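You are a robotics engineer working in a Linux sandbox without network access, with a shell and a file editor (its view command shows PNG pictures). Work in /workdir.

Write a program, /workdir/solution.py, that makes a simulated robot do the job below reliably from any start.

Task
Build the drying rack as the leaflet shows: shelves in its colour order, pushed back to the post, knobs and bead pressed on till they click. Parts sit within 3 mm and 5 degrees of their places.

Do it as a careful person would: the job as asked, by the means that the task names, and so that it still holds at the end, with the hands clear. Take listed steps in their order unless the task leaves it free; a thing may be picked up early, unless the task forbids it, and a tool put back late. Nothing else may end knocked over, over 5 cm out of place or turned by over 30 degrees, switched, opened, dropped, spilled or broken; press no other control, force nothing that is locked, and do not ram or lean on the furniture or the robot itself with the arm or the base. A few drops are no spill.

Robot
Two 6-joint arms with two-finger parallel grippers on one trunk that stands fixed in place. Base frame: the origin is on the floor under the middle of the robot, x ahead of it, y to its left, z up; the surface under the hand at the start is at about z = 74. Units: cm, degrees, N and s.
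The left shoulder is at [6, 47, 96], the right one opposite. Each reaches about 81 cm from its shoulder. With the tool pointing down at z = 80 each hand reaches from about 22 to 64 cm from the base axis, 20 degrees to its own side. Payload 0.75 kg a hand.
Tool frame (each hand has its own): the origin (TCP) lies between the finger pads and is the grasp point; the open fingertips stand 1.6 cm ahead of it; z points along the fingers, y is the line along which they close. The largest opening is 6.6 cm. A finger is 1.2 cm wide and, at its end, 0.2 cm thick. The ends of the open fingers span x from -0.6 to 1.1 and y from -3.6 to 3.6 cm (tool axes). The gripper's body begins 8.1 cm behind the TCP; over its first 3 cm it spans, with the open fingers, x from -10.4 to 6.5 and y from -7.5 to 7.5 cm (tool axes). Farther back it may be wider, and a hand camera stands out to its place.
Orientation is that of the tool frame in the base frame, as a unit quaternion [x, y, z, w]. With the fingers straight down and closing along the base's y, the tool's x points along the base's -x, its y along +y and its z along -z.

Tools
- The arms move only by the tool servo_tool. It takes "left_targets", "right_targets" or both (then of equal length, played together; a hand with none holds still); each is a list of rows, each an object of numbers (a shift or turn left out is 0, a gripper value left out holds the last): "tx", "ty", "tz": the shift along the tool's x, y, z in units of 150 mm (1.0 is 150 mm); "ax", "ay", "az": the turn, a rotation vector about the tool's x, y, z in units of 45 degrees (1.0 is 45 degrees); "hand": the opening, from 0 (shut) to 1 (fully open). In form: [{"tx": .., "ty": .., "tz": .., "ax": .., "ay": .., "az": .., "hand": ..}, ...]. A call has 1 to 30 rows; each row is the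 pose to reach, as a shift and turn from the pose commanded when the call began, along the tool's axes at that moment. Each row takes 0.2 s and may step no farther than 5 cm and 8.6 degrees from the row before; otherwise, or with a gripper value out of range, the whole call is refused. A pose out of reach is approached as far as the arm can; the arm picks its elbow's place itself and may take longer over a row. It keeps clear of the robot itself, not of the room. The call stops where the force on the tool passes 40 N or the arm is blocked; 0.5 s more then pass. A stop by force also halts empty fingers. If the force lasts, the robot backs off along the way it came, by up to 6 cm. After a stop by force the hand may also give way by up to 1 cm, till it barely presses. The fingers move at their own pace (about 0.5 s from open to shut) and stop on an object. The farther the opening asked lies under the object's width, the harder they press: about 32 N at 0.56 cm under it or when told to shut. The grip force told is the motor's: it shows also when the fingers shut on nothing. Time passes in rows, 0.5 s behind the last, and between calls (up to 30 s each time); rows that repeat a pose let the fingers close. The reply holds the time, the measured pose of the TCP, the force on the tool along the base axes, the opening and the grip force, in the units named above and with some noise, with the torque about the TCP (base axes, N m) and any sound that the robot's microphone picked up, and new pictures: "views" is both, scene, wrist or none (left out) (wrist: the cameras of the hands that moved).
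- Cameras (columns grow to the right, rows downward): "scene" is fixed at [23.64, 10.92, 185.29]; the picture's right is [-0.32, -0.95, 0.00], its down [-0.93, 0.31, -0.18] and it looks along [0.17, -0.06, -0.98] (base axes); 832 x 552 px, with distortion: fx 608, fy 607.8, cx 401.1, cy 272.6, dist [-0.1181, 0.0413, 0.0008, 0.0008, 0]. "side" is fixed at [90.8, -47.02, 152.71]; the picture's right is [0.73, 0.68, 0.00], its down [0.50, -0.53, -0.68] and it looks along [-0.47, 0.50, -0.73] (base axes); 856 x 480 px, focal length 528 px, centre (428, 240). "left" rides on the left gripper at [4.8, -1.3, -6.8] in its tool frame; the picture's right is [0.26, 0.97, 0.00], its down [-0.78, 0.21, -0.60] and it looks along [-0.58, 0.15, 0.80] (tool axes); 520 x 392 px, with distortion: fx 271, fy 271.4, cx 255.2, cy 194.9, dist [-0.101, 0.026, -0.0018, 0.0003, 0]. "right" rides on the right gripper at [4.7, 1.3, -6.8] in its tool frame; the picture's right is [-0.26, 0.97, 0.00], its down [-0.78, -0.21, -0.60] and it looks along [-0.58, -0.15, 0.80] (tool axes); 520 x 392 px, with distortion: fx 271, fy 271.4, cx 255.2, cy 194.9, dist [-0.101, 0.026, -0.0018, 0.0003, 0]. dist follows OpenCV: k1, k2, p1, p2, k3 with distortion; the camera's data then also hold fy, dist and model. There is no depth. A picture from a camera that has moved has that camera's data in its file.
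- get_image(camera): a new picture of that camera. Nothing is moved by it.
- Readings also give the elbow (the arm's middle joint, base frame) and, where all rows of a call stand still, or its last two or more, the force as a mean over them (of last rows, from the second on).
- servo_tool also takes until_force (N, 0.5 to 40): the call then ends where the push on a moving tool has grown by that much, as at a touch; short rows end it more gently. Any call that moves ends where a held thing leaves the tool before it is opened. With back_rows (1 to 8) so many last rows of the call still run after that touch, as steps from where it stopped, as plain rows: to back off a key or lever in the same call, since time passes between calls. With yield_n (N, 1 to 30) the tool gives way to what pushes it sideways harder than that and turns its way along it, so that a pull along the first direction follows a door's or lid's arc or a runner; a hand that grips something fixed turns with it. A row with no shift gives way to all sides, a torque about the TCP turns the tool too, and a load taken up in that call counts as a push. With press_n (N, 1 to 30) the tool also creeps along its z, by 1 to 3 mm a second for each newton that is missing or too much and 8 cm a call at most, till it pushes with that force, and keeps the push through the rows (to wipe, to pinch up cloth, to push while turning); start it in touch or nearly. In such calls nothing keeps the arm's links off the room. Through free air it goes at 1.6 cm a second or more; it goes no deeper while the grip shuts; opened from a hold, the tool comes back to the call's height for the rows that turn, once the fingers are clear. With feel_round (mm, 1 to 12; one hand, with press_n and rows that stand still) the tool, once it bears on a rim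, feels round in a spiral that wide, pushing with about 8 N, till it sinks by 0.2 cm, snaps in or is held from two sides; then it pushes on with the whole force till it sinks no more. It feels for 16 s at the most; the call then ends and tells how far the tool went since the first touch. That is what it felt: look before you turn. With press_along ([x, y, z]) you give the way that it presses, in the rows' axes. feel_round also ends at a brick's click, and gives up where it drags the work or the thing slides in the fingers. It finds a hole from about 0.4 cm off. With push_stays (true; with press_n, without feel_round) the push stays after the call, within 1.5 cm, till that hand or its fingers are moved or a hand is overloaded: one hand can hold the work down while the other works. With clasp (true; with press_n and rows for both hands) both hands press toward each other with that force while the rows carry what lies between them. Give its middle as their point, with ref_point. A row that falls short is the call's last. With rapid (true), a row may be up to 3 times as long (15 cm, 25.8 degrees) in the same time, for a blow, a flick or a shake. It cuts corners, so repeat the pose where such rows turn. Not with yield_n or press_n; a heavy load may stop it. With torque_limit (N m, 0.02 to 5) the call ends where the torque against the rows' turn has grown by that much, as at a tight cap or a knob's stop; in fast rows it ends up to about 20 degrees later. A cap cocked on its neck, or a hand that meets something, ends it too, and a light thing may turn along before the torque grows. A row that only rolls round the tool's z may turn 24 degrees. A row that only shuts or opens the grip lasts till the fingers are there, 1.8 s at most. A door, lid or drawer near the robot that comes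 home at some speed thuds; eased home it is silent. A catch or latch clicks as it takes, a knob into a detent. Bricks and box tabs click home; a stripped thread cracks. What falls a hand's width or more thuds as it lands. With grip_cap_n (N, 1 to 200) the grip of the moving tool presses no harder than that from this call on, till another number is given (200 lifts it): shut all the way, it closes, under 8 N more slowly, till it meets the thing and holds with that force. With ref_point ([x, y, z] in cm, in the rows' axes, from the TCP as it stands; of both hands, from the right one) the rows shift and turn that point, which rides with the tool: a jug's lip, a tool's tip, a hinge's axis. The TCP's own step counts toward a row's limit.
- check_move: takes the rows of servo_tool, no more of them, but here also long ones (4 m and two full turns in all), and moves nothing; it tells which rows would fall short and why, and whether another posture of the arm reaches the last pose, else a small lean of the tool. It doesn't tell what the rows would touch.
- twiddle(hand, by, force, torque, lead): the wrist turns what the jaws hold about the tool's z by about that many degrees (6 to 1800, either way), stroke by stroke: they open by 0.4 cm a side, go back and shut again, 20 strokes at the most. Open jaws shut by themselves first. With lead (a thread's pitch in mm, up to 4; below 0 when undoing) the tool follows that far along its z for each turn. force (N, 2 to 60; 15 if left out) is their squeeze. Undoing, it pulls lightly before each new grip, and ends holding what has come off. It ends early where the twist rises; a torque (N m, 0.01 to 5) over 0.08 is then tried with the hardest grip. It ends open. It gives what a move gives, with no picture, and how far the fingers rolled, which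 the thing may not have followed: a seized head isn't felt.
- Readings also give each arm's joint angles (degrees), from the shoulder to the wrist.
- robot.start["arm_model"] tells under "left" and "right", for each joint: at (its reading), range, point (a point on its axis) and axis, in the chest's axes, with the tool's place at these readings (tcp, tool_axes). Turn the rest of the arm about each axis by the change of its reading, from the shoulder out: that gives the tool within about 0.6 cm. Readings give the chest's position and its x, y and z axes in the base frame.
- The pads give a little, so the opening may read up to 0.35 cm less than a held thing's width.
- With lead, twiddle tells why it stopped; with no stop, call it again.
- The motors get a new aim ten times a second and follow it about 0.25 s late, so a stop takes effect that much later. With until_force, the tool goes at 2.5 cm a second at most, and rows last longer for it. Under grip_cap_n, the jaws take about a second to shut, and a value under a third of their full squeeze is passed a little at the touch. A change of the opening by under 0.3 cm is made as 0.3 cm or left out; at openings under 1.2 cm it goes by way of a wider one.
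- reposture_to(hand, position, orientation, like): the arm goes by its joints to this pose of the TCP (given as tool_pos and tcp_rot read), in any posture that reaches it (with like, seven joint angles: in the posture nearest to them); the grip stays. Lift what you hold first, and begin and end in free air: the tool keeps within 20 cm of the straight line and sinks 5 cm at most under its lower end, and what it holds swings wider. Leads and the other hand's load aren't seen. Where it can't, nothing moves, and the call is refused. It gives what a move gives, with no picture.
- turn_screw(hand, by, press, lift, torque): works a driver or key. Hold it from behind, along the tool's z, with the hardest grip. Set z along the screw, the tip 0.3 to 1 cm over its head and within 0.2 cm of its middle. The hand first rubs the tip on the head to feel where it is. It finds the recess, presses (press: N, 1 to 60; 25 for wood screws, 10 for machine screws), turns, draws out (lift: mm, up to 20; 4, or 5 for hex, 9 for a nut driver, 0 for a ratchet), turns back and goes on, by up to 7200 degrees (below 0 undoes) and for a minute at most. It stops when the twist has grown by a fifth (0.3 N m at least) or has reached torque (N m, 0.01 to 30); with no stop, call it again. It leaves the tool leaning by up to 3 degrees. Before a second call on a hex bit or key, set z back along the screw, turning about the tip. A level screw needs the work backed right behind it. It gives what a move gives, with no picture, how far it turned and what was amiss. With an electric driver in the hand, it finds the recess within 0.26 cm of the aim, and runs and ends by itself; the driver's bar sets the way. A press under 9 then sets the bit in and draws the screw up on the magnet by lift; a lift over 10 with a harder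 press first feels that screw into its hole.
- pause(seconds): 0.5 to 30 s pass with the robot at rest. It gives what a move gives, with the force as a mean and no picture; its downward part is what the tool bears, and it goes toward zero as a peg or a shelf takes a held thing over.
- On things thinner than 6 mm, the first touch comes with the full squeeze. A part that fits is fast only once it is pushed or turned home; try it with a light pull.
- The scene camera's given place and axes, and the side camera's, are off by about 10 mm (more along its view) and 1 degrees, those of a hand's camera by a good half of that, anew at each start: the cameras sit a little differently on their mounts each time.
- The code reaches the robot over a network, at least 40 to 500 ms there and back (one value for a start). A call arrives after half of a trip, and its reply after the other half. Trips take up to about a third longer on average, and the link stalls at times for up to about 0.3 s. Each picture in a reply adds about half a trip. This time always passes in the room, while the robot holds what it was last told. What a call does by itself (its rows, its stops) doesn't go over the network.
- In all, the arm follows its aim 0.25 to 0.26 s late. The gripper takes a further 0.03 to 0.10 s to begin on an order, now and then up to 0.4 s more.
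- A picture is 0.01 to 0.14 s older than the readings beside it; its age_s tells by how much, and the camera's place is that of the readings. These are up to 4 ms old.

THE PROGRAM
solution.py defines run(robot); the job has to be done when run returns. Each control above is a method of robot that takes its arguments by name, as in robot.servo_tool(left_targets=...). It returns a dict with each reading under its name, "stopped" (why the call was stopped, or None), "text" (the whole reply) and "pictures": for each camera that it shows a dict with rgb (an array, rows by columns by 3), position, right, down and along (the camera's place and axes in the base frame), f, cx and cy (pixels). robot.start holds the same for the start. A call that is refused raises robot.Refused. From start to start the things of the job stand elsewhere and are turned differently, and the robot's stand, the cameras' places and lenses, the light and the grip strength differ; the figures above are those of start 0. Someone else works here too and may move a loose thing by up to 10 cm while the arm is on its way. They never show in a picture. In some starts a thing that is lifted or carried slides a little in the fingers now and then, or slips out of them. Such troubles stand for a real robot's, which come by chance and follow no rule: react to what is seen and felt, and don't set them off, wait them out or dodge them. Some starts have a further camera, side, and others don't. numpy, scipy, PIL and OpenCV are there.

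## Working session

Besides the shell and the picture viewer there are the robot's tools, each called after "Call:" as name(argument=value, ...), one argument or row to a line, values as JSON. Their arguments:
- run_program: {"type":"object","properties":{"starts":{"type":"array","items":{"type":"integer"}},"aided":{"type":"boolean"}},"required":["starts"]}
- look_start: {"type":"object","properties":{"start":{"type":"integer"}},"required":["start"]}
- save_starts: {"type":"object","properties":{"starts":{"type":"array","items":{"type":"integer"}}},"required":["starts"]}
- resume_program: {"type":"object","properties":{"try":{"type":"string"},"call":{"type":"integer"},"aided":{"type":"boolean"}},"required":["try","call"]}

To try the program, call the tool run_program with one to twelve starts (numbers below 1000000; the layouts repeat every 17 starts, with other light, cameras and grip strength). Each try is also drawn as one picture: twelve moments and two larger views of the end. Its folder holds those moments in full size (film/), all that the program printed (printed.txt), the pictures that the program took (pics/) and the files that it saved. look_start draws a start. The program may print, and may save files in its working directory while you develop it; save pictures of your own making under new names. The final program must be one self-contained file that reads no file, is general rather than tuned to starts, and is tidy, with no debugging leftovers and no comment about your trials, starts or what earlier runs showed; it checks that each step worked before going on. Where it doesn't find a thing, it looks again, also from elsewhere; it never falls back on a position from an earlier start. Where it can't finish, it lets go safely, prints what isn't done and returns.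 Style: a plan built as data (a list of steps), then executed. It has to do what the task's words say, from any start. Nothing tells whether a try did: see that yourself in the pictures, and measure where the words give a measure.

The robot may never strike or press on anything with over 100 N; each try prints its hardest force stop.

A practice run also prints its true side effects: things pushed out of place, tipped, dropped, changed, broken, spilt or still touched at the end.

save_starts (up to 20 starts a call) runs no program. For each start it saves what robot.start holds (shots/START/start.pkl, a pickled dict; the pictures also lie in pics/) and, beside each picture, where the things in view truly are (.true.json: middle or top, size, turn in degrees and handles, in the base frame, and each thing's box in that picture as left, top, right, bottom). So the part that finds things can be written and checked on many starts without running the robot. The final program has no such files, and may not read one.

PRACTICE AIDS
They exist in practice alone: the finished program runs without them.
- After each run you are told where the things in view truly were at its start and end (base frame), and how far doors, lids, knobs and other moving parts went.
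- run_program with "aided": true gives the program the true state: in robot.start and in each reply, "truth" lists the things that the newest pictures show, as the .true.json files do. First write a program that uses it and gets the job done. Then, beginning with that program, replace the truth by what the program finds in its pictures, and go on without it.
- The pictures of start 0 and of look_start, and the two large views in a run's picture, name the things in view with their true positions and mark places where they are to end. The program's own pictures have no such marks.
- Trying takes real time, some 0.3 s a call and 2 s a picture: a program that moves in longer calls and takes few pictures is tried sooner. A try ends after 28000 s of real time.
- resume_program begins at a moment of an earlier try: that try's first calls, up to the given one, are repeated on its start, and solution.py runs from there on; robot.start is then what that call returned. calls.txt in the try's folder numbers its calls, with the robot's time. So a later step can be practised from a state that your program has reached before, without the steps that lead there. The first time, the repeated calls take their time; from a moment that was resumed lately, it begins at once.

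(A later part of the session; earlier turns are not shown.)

```bash
cd /workdir; cat src/f_belief.py src/g_space.py src/h_arms.py
```

```text
# ------------------------------------------------------------ what is where


def spread(cm, degrees):
    """Covariance of a pose from its standard deviations, each one number or three."""
    return np.diag(np.r_[np.ones(3) * cm, np.ones(3) * degrees * DEG] ** 2)


def twice(R):
    return np.kron(np.eye(2), R)


def lever(arm):
    """How the nudge of a frame shows at a point that rides with it, so far from its origin."""
    L = np.eye(6)
    L[:3, 3:] = -skew(arm)
    return L


class Belief:
    """A Kalman filter over the errors of both arms and the poses of cameras and things.

    Each camera and thing is a frame whose pose is kept relative to its parent: the room (None),
    a hand or another thing.
    """

    JOINT_ERRORS = np.array([1.0, 1.3, 1.5, 1.8, 2.0, 1.8, 0.4]) * DEG
    BUILD_ERRORS = np.r_[[0.1] * 3, [0.3 * DEG] * 2, [0.2] * 3]
    DRIFT = np.r_[[0.06] * 3, [0.17 * DEG] * 3]

    def __init__(self):
        self.cov = np.zeros((0, 0))
        self.slots, self.local, self.parent, self.errors, self.joints = {}, {}, {}, {}, {}
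        for hand in SIDE:
            sigma = np.r_[self.JOINT_ERRORS, self.BUILD_ERRORS, self.DRIFT]
            self.errors[hand] = np.zeros(len(sigma))
            self.reserve(hand, np.diag(sigma ** 2))

    def reserve(self, name, cov):
        if name not in self.slots:
            self.slots[name] = slice(len(self.cov), len(self.cov) + len(cov))
            self.cov = np.pad(self.cov, (0, len(cov)))
        slot = self.slots[name]
        self.cov[slot], self.cov[:, slot] = 0, 0
        self.cov[slot, slot] = cov

    def put(self, name, T, cov, parent=None):
        self.reserve(name, cov)
        self.local[name], self.parent[name] = T, parent

    def loosen(self, name, cov):
        """Allow for the thing having moved; cov is along its parent's axes."""
        self.cov[self.slots[name], self.slots[name]] += cov

    def arm_moved(self, hand, q):
        """Take new joint readings; what the model of the errors leaves out fades with the way gone."""
        if hand in self.joints:
            kept = math.exp(-(norm((q - self.joints[hand]) * [1.5, 1.5, 1, 0.6, 0.8, 0.5]) / 0.9))
            stop = self.slots[hand].stop
            drift = slice(stop - 6, stop)
            self.errors[hand][-6:] *= kept
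            self.cov[drift] *= kept
            self.cov[:, drift] *= kept
            self.cov[drift, drift] += np.diag(self.DRIFT ** 2) * (1 - kept * kept)
        self.joints[hand] = q

    def error_terms(self, hand, q):
        """How the errors turn the joints, and how the rest of them nudge the tool."""
        by_joint = np.c_[np.eye(6), np.eye(6)[2] * (math.sin(q[1] + q[2]) * 2 - 1.5)]
        T, rest = forward(hand, q), np.zeros((6, 14))
        rest[:3, :3], rest[3:, 3:5], rest[:3, 5:8], rest[:, 8:] = T[:3, :3], T[:3, :2], np.eye(3), np.eye(6)
        return by_joint, rest

    def reading_for(self, hand, T, near):
        """The joint readings at which the tool truly is at T, or None if it cannot get there."""
        by_joint, rest = self.error_terms(hand, near)
        errors = self.errors[hand]
        q = inverse(hand, nudge(T, -rest @ errors[7:]), near)
        return None if q is None else q - by_joint @ errors[:7]

    def world(self, name):
        """The pose of a frame in the room, and its change with each number of the filter."""
        J = np.zeros((6, len(self.cov)))
        if name is None:
            return np.eye(4), J
        if name in SIDE:
            by_joint, rest = self.error_terms(name, self.joints[name])
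            q = self.joints[name] + by_joint @ self.errors[name][:7]
            J[:, self.slots[name]] = np.c_[jacobian(name, q) @ by_joint, rest]
            return nudge(forward(name, q), rest @ self.errors[name][7:]), J
        P, J = self.world(self.parent[name])
        T = P @ self.local[name]
        J = lever(T[:3, 3] - P[:3, 3]) @ J
        J[:, self.slots[name]] += twice(P[:3, :3])
        return T, J

    def relative(self, origin, name):
        (A, JA), (B, JB) = self.world(origin), self.world(name)
        return inv(A) @ B, twice(A[:3, :3].T) @ (JB - lever(B[:3, 3] - A[:3, 3]) @ JA)

    def pose(self, name, origin=None):
        return self.relative(origin, name)[0]

    def doubt(self, name, origin=None):
        J = self.relative(origin, name)[1]
        return J @ self.cov @ J.T

    def attach(self, name, parent):
        """From now on the thing rides with another parent."""
        T, J = self.relative(parent, name)
        change = np.eye(len(self.cov))
        change[self.slots[name]] = J
        self.cov = change @ self.cov @ change.T
        self.local[name], self.parent[name] = T, parent

    def learn(self, origin, name, information, pull):
        """Take a measurement of a relative pose: pull is its information times its offset from the belief."""
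        J = self.relative(origin, name)[1]
        gain = self.cov @ J.T @ np.linalg.inv(np.eye(6) + information @ J @ self.cov @ J.T)
        self.cov -= gain @ information @ J @ self.cov
        self.cov = (self.cov + self.cov.T) / 2
        change = gain @ pull
        for key, slot in self.slots.items():
            if key in SIDE:
                self.errors[key] += change[slot]
            else:
                self.local[key] = nudge(self.local[key], change[slot])

    def assume(self, origin, name, T, cov):
        """Take it that the thing lies at T, as nearly as cov tells."""
        information = np.linalg.inv(cov)
        self.learn(origin, name, information, information @ offset(self.pose(name, origin), T))

    def holder(self, name):
        """The hand that the thing rides with, if any."""
        while name is not None and name not in SIDE:
            name = self.parent[name]
        return name
# ------------------------------------------------------- room for the arms

PLATFORM = 83.6
FURNITURE = Boxes.join([Boxes.of((18, 110, -90, 90, 60, TABLE)),
                        Boxes.of((-40, 18, -75, 75, 60, PLATFORM), margin=0.5),
                        Boxes.of((-22, -8, -6, 6, 83, 190), margin=1.0)])
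POSTURE_LOW = np.array([-120, -70, 22, -168, 10, -171]) * DEG
POSTURE_HIGH = np.array([120, 67, 168, 168, 120, 171]) * DEG
SAFE_GAP = 2.0


def posture(hand, T, near=None):
    """Joint angles for a tool pose, if they keep well within the joints' ranges."""
    q = inverse(hand, T, near)
    return q if q is not None and (q > POSTURE_LOW).all() and (q < POSTURE_HIGH).all() else None


def strain(q):
    """How awkward a posture is: nearly stretched, near a limit or with the wrist nearly straight."""
    slack = np.minimum(q - POSTURE_LOW, POSTURE_HIGH - q) / (np.array([20, 12, 28, 60, 25, 15]) * DEG)
    return float(np.sum(np.maximum(1 - slack, 0) ** 2 * [1, 1, 3, 1, 2, 1.5]) + 0.15 * q[3] ** 2)


def line_postures(hand, poses, near=None):
    """The postures for tool poses that follow one another, or None if one cannot be had."""
    found = []
    for T in poses:
        near = posture(hand, T, near)
        if near is None:
            return None
        found.append(near)
    return found


def arm_boxes(hand, q, opening):
    T = forward(hand, q)
    return Boxes.join([finger_boxes(opening).at(T), HAND_BODY.at(T), link_boxes(hand, [q])])


class Space:
    """What one arm has to keep clear of.

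    The fingers may touch the things in touch; load is what rides with the tool, as boxes in its frame.
    """

    def __init__(self, hand, opening, obstacles, touch=(), load=None):
        self.hand, self.fingers, self.load = hand, finger_boxes(opening), load
        self.obstacles = Boxes.join(obstacles)
        self.all = Boxes.join([self.obstacles, *touch])

    def room(self, postures):
        """For each posture, how much room is left."""
        poses = np.array([forward(self.hand, q) for q in postures])
        sets = [(self.fingers.at(poses), self.obstacles), (HAND_BODY.at(poses), self.all),
                (link_boxes(self.hand, postures), self.all)]
        if self.load is not None:
            sets.append((self.load.at(poses), self.all))
        return np.min([boxes.room(others).reshape(len(poses), -1).min(1) for boxes, others in sets], axis=0)

    def allows(self, poses, gap=0.0, near=None):
        postures = line_postures(self.hand, poses, near)
        return postures is not None and self.room(postures).min() >= gap

    def route(self, start, goal):
        """Postures from start to goal, such that the straight joint moves between them are clear."""
        rng = np.random.default_rng(0)
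        nodes = [start, goal] + [q for end in (start, goal) for q in self.ways_out(end)]
        ends = np.minimum(self.room([start, goal]), SAFE_GAP) - 0.15

        def clear(i, j):
            size = joint_way(nodes[i], nodes[j])
            t = np.linspace(0, 1, int(size / 2.0) + 3)
            need = np.full(len(t), SAFE_GAP)
            for node, way in ((i, t), (j, 1 - t)):
                if node < 2:
                    need = np.minimum(need, ends[node] + 0.12 * size * way)
            return (self.room([nodes[i] + (nodes[j] - nodes[i]) * k for k in t]) >= need).all()

        for _ in range(4):
            nodes[2:] = [q for q, room in zip(nodes[2:], self.room(nodes[2:])) if room >= SAFE_GAP]
            path = shortest_path(nodes, lambda a, b: joint_way(a, b) + 8, clear)
            if path:
                return path
            for _ in range(16):
                q = start + (goal - start) * rng.uniform() + rng.normal(size=6) * [0.4, 0.3, 0.3, 0.3, 0.3, 0.5]
                nodes.append(np.clip(q - [0, 0.3, 0, 0, 0, 0], POSTURE_LOW, POSTURE_HIGH))
        return None

    def ways_out(self, q):
        """Postures above, behind and nearer to the shoulder than the given one."""
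        T = forward(self.hand, q)
        inward = unit((shoulder(self.hand) - T[:3, 3]) * [1, 1, 0])
        steps = [EZ * 4, EZ * 10, EZ * 18 + inward * 5, -T[:3, 2] * 6, inward * 8 + EZ * 3, inward * 16 + EZ * 12]
        found = [posture(self.hand, moved(T, d), q) for d in steps]
        raised = [np.clip(q + np.array([0, -a, a * b, 0, a * (1 - b), 0]) * DEG, POSTURE_LOW, POSTURE_HIGH)
                  for a, b in ((18, 0), (40, 0.4))]
        return [p for p in found if p is not None] + raised


def joint_way(a, b):
    """About how far the hand goes between two postures."""
    return norm((a - b) * [50, 50, 42, 22, 24, 15])


def shortest_path(nodes, length, clear):
    """The shortest chain of nodes from the first to the second whose links are clear, tested as needed."""
    lengths = np.array([[length(a, b) for a in nodes] for b in nodes])
    tested = set()
    while True:
        far, before = dijkstra(lengths, indices=0, return_predecessors=True)
        if not np.isfinite(far[1]):
            return None
        path = [1]
        while path[0]:
            path.insert(0, before[path[0]])
        for i, j in zip(path, path[1:]):
            if (i, j) not in tested:
                tested.add((i, j))
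                if not clear(i, j):
                    lengths[i, j] = lengths[j, i] = np.inf
                    break
        else:
            return [nodes[i] for i in path]
# ------------------------------------------------------------ moving the arms

STIFFNESS = np.array([130.0, 210.0, 220.0, 80.0, 120.0, 20.0]) * 100
PLAY = np.array([0.11, 1.05, 0.33, 0.12, 0.14, 0.14]) * DEG
JITTER = np.array([0.06, 0.08, 0.12, 0.11, 0.14, 0.14]) * DEG
PARK = True
LOCK = 1.4 * DEG
FINGERTIP = np.array([0.38, 0, TIP])


class Trouble(Exception):
    """A step did not go as it should; it may be tried again."""


class Lead:
    """How far one arm's command is ahead of its joints.

    Friction holds a joint until the command leads it by its play. Lead and play are learnt from each free move.
    """

    def __init__(self):
        self.now, self.play = np.zeros(6), PLAY.copy()
        self.cov = np.zeros((6, 2, 2))
        self.cov[:, 1, 1] = (0.2 * PLAY) ** 2
        self.forget()

    def forget(self):
        self.now = np.zeros(6)
        self.cov[:, 0, 0], self.cov[:, 0, 1], self.cov[:, 1, 0] = (0.7 * DEG) ** 2, 0, 0

    def commands(self, q, targets, take_up):
        """The commands that take the joints through the targets, and the way each joint goes last."""
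        lead, way, commands = self.now.copy(), np.zeros(6), []
        if PARK and all(abs(target[1] - q[1]) < 0.012 * DEG for target in targets):
            lead[1] = np.clip(lead[1], -0.3 * DEG, 0.3 * DEG)
        for target in targets:
            moves = np.abs(target - q) > 0.012 * DEG
            way = np.where(moves, np.sign(target - q), way)
            before, lead = lead, np.where(moves, way * self.play, lead)
            if take_up and not commands and abs(lead[1] - before[1]) > 0.8 * DEG:
                commands.append(q + before + 0.85 * (lead - before))
            q = np.where(moves, target, q)
            commands.append(q + lead)
        return commands, way

    def learn(self, way, travel):
        self.cov[:, 0, 0] += (0.02 * DEG) ** 2 + (0.008 * norm(travel)) ** 2
        self.cov[:, 1, 1] += (min(0.1 * norm(travel), 0.12) * PLAY) ** 2
        for j in np.flatnonzero(way):
            row = np.array([1.0, -way[j]])
            gain = self.cov[j] @ row / (row @ self.cov[j] @ row + JITTER[j] ** 2 * (1 + 20 * norm(travel)))
            change = gain * (way[j] * self.play[j] - self.now[j])
            self.cov[j] -= np.outer(gain, row @ self.cov[j])
            self.now[j] += change[0]
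            self.play[j] = np.clip(self.play[j] + change[1], 0.5 * PLAY[j], 1.6 * PLAY[j])


class Arms:
    """Both arms, told where the tool is truly to be."""

    def __init__(self, robot, belief):
        self.robot, self.belief = robot, belief
        self.lead = {hand: Lead() for hand in SIDE}
        self.opening = {}
        self.read(robot.start)

    def read(self, reply):
        self.reply = reply
        for hand in SIDE:
            self.read_tool(hand, tool_of(reply, hand), joints_of(reply, hand))
            self.opening[hand] = reply[hand + "_grip_width"]
        return reply

    def read_tool(self, hand, T, rough):
        q = inverse(hand, T, rough)
        q = rough if q is None or np.abs(q - rough).max() > 1.5 * DEG else q
        if hand in self.belief.joints:
            self.lead[hand].now -= q - self.belief.joints[hand]
        self.belief.arm_moved(hand, q)

    def tool(self, hand):
        return self.belief.pose(hand)

    def posture(self, hand):
        q = inverse(hand, self.tool(hand), self.belief.joints[hand])
        return self.belief.joints[hand] if q is None else q

    def play(self, targets, openings=None, free=True, hold=1):
        """Take the joints of one or both arms through target readings in one call, then hold for some rows."""
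        arguments, rapid, ways = {}, False, {}
        before = dict(self.belief.joints)
        for hand, path in targets.items():
            lead = self.lead[hand]
            commands, ways[hand] = lead.commands(before[hand], path, len(targets) == 1)
            commands += commands[-1:] * hold
            poses = [forward(hand, q) for q in [before[hand] + lead.now] + commands]
            rapid |= any(cm > 4.9 or angle > 8.4 * DEG for cm, angle in map(gap, poses, poses[1:]))
            steps = [inv(poses[0]) @ T for T in poses[1:]]
            rows = [dict(zip(("tx", "ty", "tz", "ax", "ay", "az"), map(float, np.r_[D[:3, 3] / 15, w / (45 * DEG)])))
                    for D, w in zip(steps, unwrapped_turns(steps))]
            if openings and openings.get(hand) is not None:
                rows[0]["hand"] = float(np.clip(openings[hand] / OPEN, 0, 1))
            arguments[hand + "_targets"] = rows
            lead.now = commands[-1] - before[hand]
        if rapid:
            arguments["rapid"] = True
        try:
            reply = self.read(self.robot.servo_tool(**arguments))
        except self.robot.Refused as refusal:
            for hand in targets:
                self.lead[hand].forget()
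            raise Trouble("the move was refused: %s" % refusal) from refusal
        for hand in targets:
            if reply["stopped"] or any(key.startswith(hand) and "reach" in key for key in reply):
                self.lead[hand].forget()
            elif free:
                self.lead[hand].learn(ways[hand], np.abs(self.belief.joints[hand] - before[hand]))
        if reply["stopped"]:
            raise Trouble("the move was stopped: " + str(reply["stopped"]))
        return reply

    def reading(self, hand, T, near):
        q = self.belief.reading_for(hand, T, near)
        if q is None or (q < JOINT_LOW).any() or (q > JOINT_HIGH).any():
            raise Trouble("out of the %s arm's reach" % hand)
        return q

    def readings(self, hand, poses, point=None):
        """The joint readings for tool poses.

        If only a point of the tool has to be exact, the tool rather leans a little than stir the stiff shoulder.
        """
        found = [self.belief.joints[hand]]
        for T in poses:
            found.append(self.reading(hand, T, found[-1]))
        turns = [found[0][1] - q[1] for q in found[1:]]
        if point is not None and np.abs(turns).max() < LOCK:
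            for q, T, back in zip(found[1:], poses, turns):
                J = np.diag([1, 1, 1, 4, 4, 4]) @ lever(T[:3, :3] @ point) @ jacobian(hand, q)
                q += np.insert(np.linalg.lstsq(np.delete(J, 1, 1), -J[:, 1] * back, rcond=None)[0], 1, back)
        return found[1:]

    def follow(self, hand, postures, opening=None, pace=1.0):
        """Go through postures by straight joint moves, easing into and out of each."""
        path = []
        for a, b in zip(postures, postures[1:]):
            poses = [forward(hand, a + (b - a) * k) for k in np.linspace(0, 1, 7)]
            cm, angle = 6 * np.max(list(map(gap, poses, poses[1:])), axis=0)
            count = int(max(cm / 5.0, angle / (11 * DEG), np.abs(b - a).max() / (12 * DEG)) / pace) + 2
            t = np.arange(1, count + 1) / count
            path += [a + (b - a) * k for k in t - 0.08 * np.sin(2 * np.pi * t)]
        path = [self.reading(hand, forward(hand, q), q) for q in path]
        self.run(hand, path, opening, hold=2)

    def run(self, hand, path, opening=None, free=True, hold=1):
        """Play target readings, in as many calls as they need."""
        parts = np.array_split(np.array(path), (len(path) - 1) // 27 + 1)
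        for k, part in enumerate(parts):
            last = k == len(parts) - 1
            self.play({hand: list(part)}, {hand: opening}, free and last, hold * last)

    def line(self, hand, goal, step=2.0, opening=None, free=True, point=None):
        """Take the tool straight to a pose, so many cm a row."""
        start = self.tool(hand)
        cm, angle = gap(start, goal)
        count = int(max(cm / step, angle / (6 * DEG))) + 1
        poses = [blend(start, goal, (k + 1) / count) for k in range(count)]
        self.run(hand, self.readings(hand, poses, point), opening, free)

    def miss(self, hand, goal, point):
        """How far a point that rides with the tool is from where it would be at the goal."""
        return apply(goal, point) - apply(self.tool(hand), point)

    def settle(self, hand, goal, point, way, within, tries=3):
        """Correct the tool in free air until a point that rides with it lies on a line along a way."""
        for _ in range(tries):
            miss = self.miss(hand, goal, point)
            if norm(miss - 0.75 * way * (way @ miss)) < within:
                break
            self.line(hand, moved(goal, way * min(0.1, max(0.0, -way @ miss))), point=point)

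    def pressing(self, hand, goal, point, force):
        """Target readings with which a point of the tool presses with a force once the tool is at the goal."""
        q = self.readings(hand, [goal], point)[0]
        arm = goal[:3, :3] @ np.asarray(point, float)
        return q + jacobian(hand, q).T @ np.r_[force, np.cross(arm, force)] / STIFFNESS

    def grip(self, hand, opening):
        """Open or shut the fingers, and tell where they have stopped."""
        row = {"hand": float(np.clip(opening / OPEN, 0, 1))}
        self.read(self.robot.servo_tool(**{hand + "_targets": [row]}))
        return self.opening[hand]


def unwrapped_turns(steps):
    """Rotation vectors of the steps, each as near as may be to the one before."""
    last = np.zeros(3)
    for D in steps:
        w = rotvec(D[:3, :3])
        other = w * (1 - 2 * np.pi / max(norm(w), 1e-9))
        last = w if norm(w - last) <= norm(other - last) else other
        yield last
```

```bash
cd /workdir; cat src/i_eyes.py src/k_hands.py
```

```text
# ------------------------------------------------------------------- seeing

SURE = 0.5
SHIFTED = spread((0.7, 0.7, 0.15), (2, 2, 7))
SLIPPED = spread((0.9, 0.05, 1.1), (1.5, 8, 1.5))


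class Eyes:
    """Fits the things' shapes to pictures and tells the belief."""

    def __init__(self, robot, belief, arms):
        self.robot, self.belief, self.arms = robot, belief, arms
        self.to_tool = {}
        for camera, picture in robot.start["pictures"].items():
            if camera in SIDE:
                self.to_tool[camera] = inv(camera_pose(picture)) @ tool_of(robot.start, camera)
                mount = find_mount(camera, [(View(picture), arms.opening[camera])])[0]
                belief.put(camera + " camera", mount, spread((0.03, 0.03, 0.06), 0.25), camera)
            else:
                T = camera_pose(picture)
                axes = twice(T[:3, :3])
                belief.put(camera + " camera", T, axes @ spread((1.0, 1.0, 1.8), 1.0) @ axes.T)

    def picture(self, camera):
        picture = self.robot.get_image(camera=camera)["pictures"][camera]
        if camera in SIDE:
            self.arms.read_tool(camera, camera_pose(picture) @ self.to_tool[camera], self.belief.joints[camera])
        return View(picture)

    def screens(self, camera, name):
        """What may stand between a camera and a thing."""
        belief, found = self.belief, []
        back = inv(belief.pose(camera + " camera"))
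        for hand in SIDE:
            if hand == camera:
                found += finger_screens(belief.local[hand + " camera"], self.arms.opening[hand])
            else:
                found.append((arm_boxes(hand, self.arms.posture(hand), self.arms.opening[hand]), back, 0.1))
        return found + [(kind.shape, back @ belief.pose(other), -0.04) for other, kind in KINDS.items()
                        if other != name and other in belief.local and kind is not BOARD_KIND]

    def in_fingers(self, name, cov):
        """The covariance of a held thing's pose that comes of its moving about the fingertips."""
        arm = lever(self.belief.local[name][:3, 3] - FINGERTIP)
        return arm @ cov @ arm.T

    def look(self, camera, *names):
        """Take a picture, and tell which of the things it shows where they are thought to be, or near there."""
        view = self.picture(camera)
        return {name for name in names if self.see(camera, view, name)}

    def see(self, camera, view, name):
        """True if the thing is found, False if it is missing, None if too little of it can be seen."""
        belief, eye = self.belief, camera + " camera"
        prior, doubt = belief.pose(name, eye), belief.doubt(name, eye)
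        axes = twice(belief.pose(belief.parent[name], eye)[:3, :3])
        held = belief.parent[name] in SIDE
        slack = self.in_fingers(name, SLIPPED) if held else SHIFTED
        screens, best = self.screens(camera, name), None
        for cov in (doubt + spread(0.06, 0.5), doubt + axes @ slack @ axes.T):
            match = fit_shape(view, KINDS[name].shape, prior, cov, screens)
            if match is not None and (best is None or match.support > best[0].support + 0.08):
                best = match, cov
            if best is None or best[0].support > SURE + (0.25 if held else 0.12):
                break
        if best is None:
            return None
        match, cov = best
        information, pull = self.measurement(view, match, prior, cov)
        surprise = pull @ np.linalg.lstsq(information + information @ doubt @ information, pull, rcond=1e-9)[0]
        trace("see", camera, name, view, match, prior, surprise)
        if match.support < SURE:
            return False
        if surprise > 25:
            belief.loosen(name, slack)
        belief.learn(eye, name, information, pull)
        return True

    @staticmethod
    def measurement(view, match, prior, cov):
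        """What a match tells, allowing for edges that a picture shows a little beside the shape's."""
        middle = match.points.mean(0)
        size, far = match.points.std(0).sum() * 0.8, norm(middle)
        blur = (0.012 + 0.25 * far / view.focal[0]) / size
        axes = lever(match.pose[:3, 3] - middle) @ twice(frame((0, 0, 0), middle, EY)[:3, :3])
        across = 0.008 + 0.0006 * far
        noise = axes @ spread((across, across, far * (blur + 0.001)), 0.08 + 0.6 * blur / DEG) @ axes.T
        damp = np.linalg.inv(np.eye(6) + match.information @ noise)
        pull = (match.information + np.linalg.inv(cov)) @ offset(prior, match.pose)
        return damp @ match.information, damp @ pull


def trace(*what):
    pass
# ------------------------------------------------------- taking and carrying

REST = np.array([30, -18, 112, 0, 80, 0]) * DEG
ASIDE = np.array([88, -16, 112, 0, 80, 0]) * DEG
HOVER = 5.5
SPARE = 1.3
LIFT = 3.0


@dataclass
class Choice:
    """How a thing is to be taken: by which hand and grip, turned how where it lies and where it goes."""
    hand: str
    grip: Grip
    take: np.ndarray
    put: np.ndarray
    cost: float


def backed(T, cm):
    return T @ shift(z=-cm)


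class Hands:
    """Moves that any step needs: getting about, looking, taking and letting go."""

    def __init__(self, robot):
        self.belief = Belief()
        self.arms = Arms(robot, self.belief)
        self.eyes = Eyes(robot, self.belief, self.arms)
        self.fixed = [FURNITURE]

    def things(self):
        return [name for name in KINDS if name in self.belief.local]

    def boxes(self, name, origin=None):
        return KINDS[name].boxes.at(self.belief.pose(name, origin))

    def held(self, hand):
        return [name for name in self.things() if self.belief.holder(name) == hand]

    def arm(self, hand):
        return Boxes.join([arm_boxes(hand, self.arms.posture(hand), self.arms.opening[hand])]
                          + [self.boxes(name) for name in self.held(hand)])

    def space(self, hand, opening, touch=(), without=(), more=(), alone=False):
        """What the arm has to keep clear of; alone leaves out the other arm and what either holds."""
        lying = [n for n in self.things() if not self.belief.holder(n) and n not in (*touch, *without)]
        obstacles = self.fixed + [self.boxes(n) for n in lying] + list(more) + ([] if alone else [self.arm(OTHER[hand])])
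        load = [] if alone else [self.boxes(n, hand) for n in self.held(hand)]
        return Space(hand, opening, obstacles, [self.boxes(n) for n in touch], Boxes.join(load) if load else None)

    def go(self, hand, q, opening=None):
        """Take the arm to a posture along a clear route."""
        if q is None:
            raise Trouble("out of the %s arm's reach" % hand)
        start = self.arms.posture(hand)
        if joint_way(start, q) < 0.5 and opening is None:
            return
        width = max(self.arms.opening[hand], opening or 0)
        route = self.space(hand, width).route(start, q)
        if route is None and not self.held(OTHER[hand]) and not self.resting(OTHER[hand]):
            self.rest(OTHER[hand])
            route = self.space(hand, width).route(start, q)
        if route is None:
            raise Trouble("no clear way for the %s arm" % hand)
        self.arms.follow(hand, route, opening, 0.8 if self.held(hand) else 1.2)

    def travel(self, hand, goal, opening=None):
        self.go(hand, posture(hand, goal), opening)

    def rest(self, hand, where=REST):
        self.go(hand, where * [-SIDE[hand], 1, 1, 1, 1, 1])

    def resting(self, hand):
        return any(joint_way(self.arms.posture(hand), q * [-SIDE[hand], 1, 1, 1, 1, 1]) < 4 for q in (REST, ASIDE))

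    def sweep(self, hand, poses, opening):
        """The room that an arm takes up at some tool poses."""
        postures = [posture(hand, T) for T in poses]
        return Boxes.join([arm_boxes(hand, q, opening) for q in postures if q is not None])

    def make_way(self, hand, poses):
        """Put the other arm to rest if it stands where this one is to work."""
        if not self.held(OTHER[hand]) and self.arm(OTHER[hand]).room(self.sweep(hand, poses, OPEN)).min() < 2.5:
            self.rest(OTHER[hand])

    def viewpoints(self, hand, points, far, way=None, avoid=(), screens=()):
        """Postures from which the hand's camera sees the points, the best first; way is the wanted line of sight."""
        points = np.reshape(points, (-1, 3))
        middle, mount = points.mean(0), self.belief.local[hand + " camera"]
        outward = math.atan2(*(middle - shoulder(hand))[1::-1])
        sight = mount[:3, :3] @ unit([0, -0.22, 1])
        now, found = self.arms.posture(hand), []
        for tilt, swing in [(0, 0)] + [(t, s) for t in (20, 40, 60) for s in (-50, -25, 0, 25, 50)] + [(20, 180)]:
            lean = rot(EZ * (outward + swing * DEG)) @ rot(EY * (180 - tilt) * DEG)
            for roll in range(0, 360, 20):
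                R = lean @ about_z(roll * DEG)
                for cm in (far, far * 1.3):
                    q = posture(hand, pose(middle - R @ (mount[:3, 3] + sight * cm), R))
                    if q is not None:
                        off = 0 if way is None else 6 * (1 - R @ sight @ unit(way))
                        found.append((off + 0.5 * strain(q) + joint_way(now, q) / 60 + (cm > far) * 0.4, q))
        found = sorted(found, key=lambda item: item[0])[:160]
        if not found:
            return []
        room = self.space(hand, OPEN, more=avoid).room([q for _, q in found])
        blocks = Boxes.join([self.boxes(n) for n in self.things() if KINDS[n] is not BOARD_KIND
                             and self.belief.holder(n) is None] + list(screens))
        good = []
        for (cost, q), left in zip(found, room):
            if left >= SAFE_GAP:
                T = forward(hand, q)
                eye = apply(T, mount[:3, 3])
                near = points + unit(eye - points) * 1.3
                hidden = Boxes.join([blocks, finger_boxes(OPEN).at(T)]).hides(eye, near, -0.05)
                seen = apply(inv(T @ mount), points)
                hidden |= (np.abs(seen[:, :2]) > seen[:, 2:] * [0.85, 0.66]).any(1)
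                if hidden.mean() < 0.7:
                    good.append((cost + 4 * hidden.mean(), q))
        return [q for _, q in sorted(good, key=lambda item: item[0])]

    def watch(self, hand, points, far=18, way=None, avoid=(), screens=()):
        """Take the hand's camera to where it sees the points; False if there is no such place."""
        for q in self.viewpoints(hand, points, far, way, avoid, screens)[:2]:
            try:
                self.go(hand, q, OPEN)
                return True
            except Trouble as trouble:
                trace("note", str(trouble))
        return False

    def rated(self, hand, lines, space):
        """The cost of each line of tool poses that the arm can follow, by its number."""
        costs, postures = {}, []
        for index, poses in lines.items():
            line = line_postures(hand, poses)
            if line is not None:
                costs[index] = strain(line[0]) + 0.4 * max(map(strain, line[1:])) + 6 * abs(poses[0][2, 1])
                postures += line
        if not costs:
            return {}
        room = space.room(postures).reshape(len(costs), -1).min(1)
        return {index: cost + 2 * max(0.0, 0.1 - left) for (index, cost), left in zip(costs.items(), room) if left > 0}

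    def choose(self, name, path, hands=tuple(SIDE)):
        """The best way to take a thing so that it can be put at path[0], coming by the other poses."""
        kind, now, choices = KINDS[name], self.belief.pose(name), []
        for hand in hands:
            opening = min(OPEN, max(g.width for g in kind.grips) + SPARE)
            here = self.space(hand, opening, touch=[name], alone=True)
            there = self.space(hand, opening, without=[name], alone=True)
            there.all = Boxes.join([there.all, kind.boxes.at(path[0])])
            for grip in kind.grips:
                holds = dict(enumerate(t @ grip.tool for t in kind.turns))
                takes = self.rated(hand, {i: [now @ T, backed(now @ T, HOVER), moved(now @ T, EZ * LIFT)]
                                          for i, T in holds.items() if abs((now @ T)[2, 1]) < 0.5}, here)
                puts = takes and self.rated(hand, {i: [P @ T for P in path] + [backed(path[0] @ T, HOVER * 0.7)]
                                                   for i, T in holds.items() if abs((path[0] @ T)[2, 1]) < 0.5}, there)
                if puts:
                    i, j = min(takes, key=takes.get), min(puts, key=puts.get)
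                    choices.append(Choice(hand, grip, kind.turns[i], kind.turns[j] @ inv(kind.turns[i]),
                                          grip.cost + 0.6 * takes[i] + puts[j]))
        return min(choices, key=lambda choice: choice.cost, default=None)

    def take(self, name, choice):
        """Bring the fingers to a thing, by sight, and shut them on it."""
        hand, arms, width = choice.hand, self.arms, choice.grip.width

        def goal():
            return self.belief.pose(name) @ choice.take @ choice.grip.tool

        self.make_way(hand, [goal(), backed(goal(), HOVER)])
        for _ in range(3):
            before = goal()
            self.travel(hand, backed(before, HOVER), OPEN)
            if not self.eyes.look(hand, name):
                raise Missing(name)
            if gap(before, goal())[0] < 1.2 and gap(before, goal())[1] < 10 * DEG:
                break
        arms.line(hand, backed(goal(), 3.0), 0.9, min(OPEN, width + self.spare(name)))
        arms.line(hand, backed(goal(), 1.7), 0.7, point=FINGERTIP)
        arms.settle(hand, backed(goal(), 1.6), FINGERTIP, goal()[:3, 2], 0.1)
        arms.line(hand, goal(), 0.6, free=False, point=FINGERTIP)
        trace("miss", "take", arms.miss(hand, goal(), FINGERTIP))
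        if norm(arms.miss(hand, goal(), FINGERTIP)) > 0.5:
            arms.line(hand, backed(goal(), HOVER), free=False)
            raise Trouble("the fingers did not get down to the " + name)
        arms.settle(hand, goal(), FINGERTIP, goal()[:3, 2], 0.12, 1)
        found = arms.grip(hand, 0)
        trace("note", "grip %s %.2f for %.2f, force %s" % (name, found, width, arms.reply[hand + "_gripper_force"]))
        if not width - 0.6 < found < width + 0.3:
            arms.grip(hand, width + self.spare(name))
            arms.line(hand, backed(arms.tool(hand), HOVER))
            self.belief.loosen(name, SHIFTED)
            raise Trouble("the fingers did not shut on the %s as they should" % name)
        self.belief.attach(name, hand)
        self.belief.loosen(name, self.eyes.in_fingers(name, spread((0.03, 0.1, 0.03), (1.0, 0.7, 1.0))))
        self.centre_in_fingers(name, inv(choice.take @ choice.grip.tool))

    @staticmethod
    def spare(name):
        return 0.55 if name == "base" else SPARE

    def centre_in_fingers(self, name, planned):
        """Shut fingers have the thing midway between them, with its faces along theirs."""
        belief = self.belief
        now = belief.local[name]
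        rows = lever(FINGERTIP - now[:3, 3])
        d = rows @ offset(now, planned)
        information = np.diag([0, 1 / 0.03 ** 2, 0, 1 / (0.8 * DEG) ** 2, 0, 1 / (0.8 * DEG) ** 2])
        belief.learn(belief.parent[name], name, rows.T @ information @ rows, rows.T @ information @ d)

    def lift(self, hand, name, cm):
        self.arms.line(hand, moved(self.arms.tool(hand), EZ * cm), 0.8, free=False)

    def let_go(self, hand, name, parent=None, back=HOVER * 0.7):
        """Open the fingers and draw them back."""
        width = self.arms.opening[hand]
        self.belief.attach(name, parent)
        self.belief.loosen(name, spread(0.08, 1.0))
        self.arms.grip(hand, min(OPEN, width + self.spare(name) + 0.1))
        self.arms.line(hand, backed(self.arms.tool(hand), back), 1.0, free=False)


class Missing(Trouble):
    """A thing is not where it was thought to be."""

    def __init__(self, name):
        super().__init__("the %s is not where it was" % name)
        self.name = name
```

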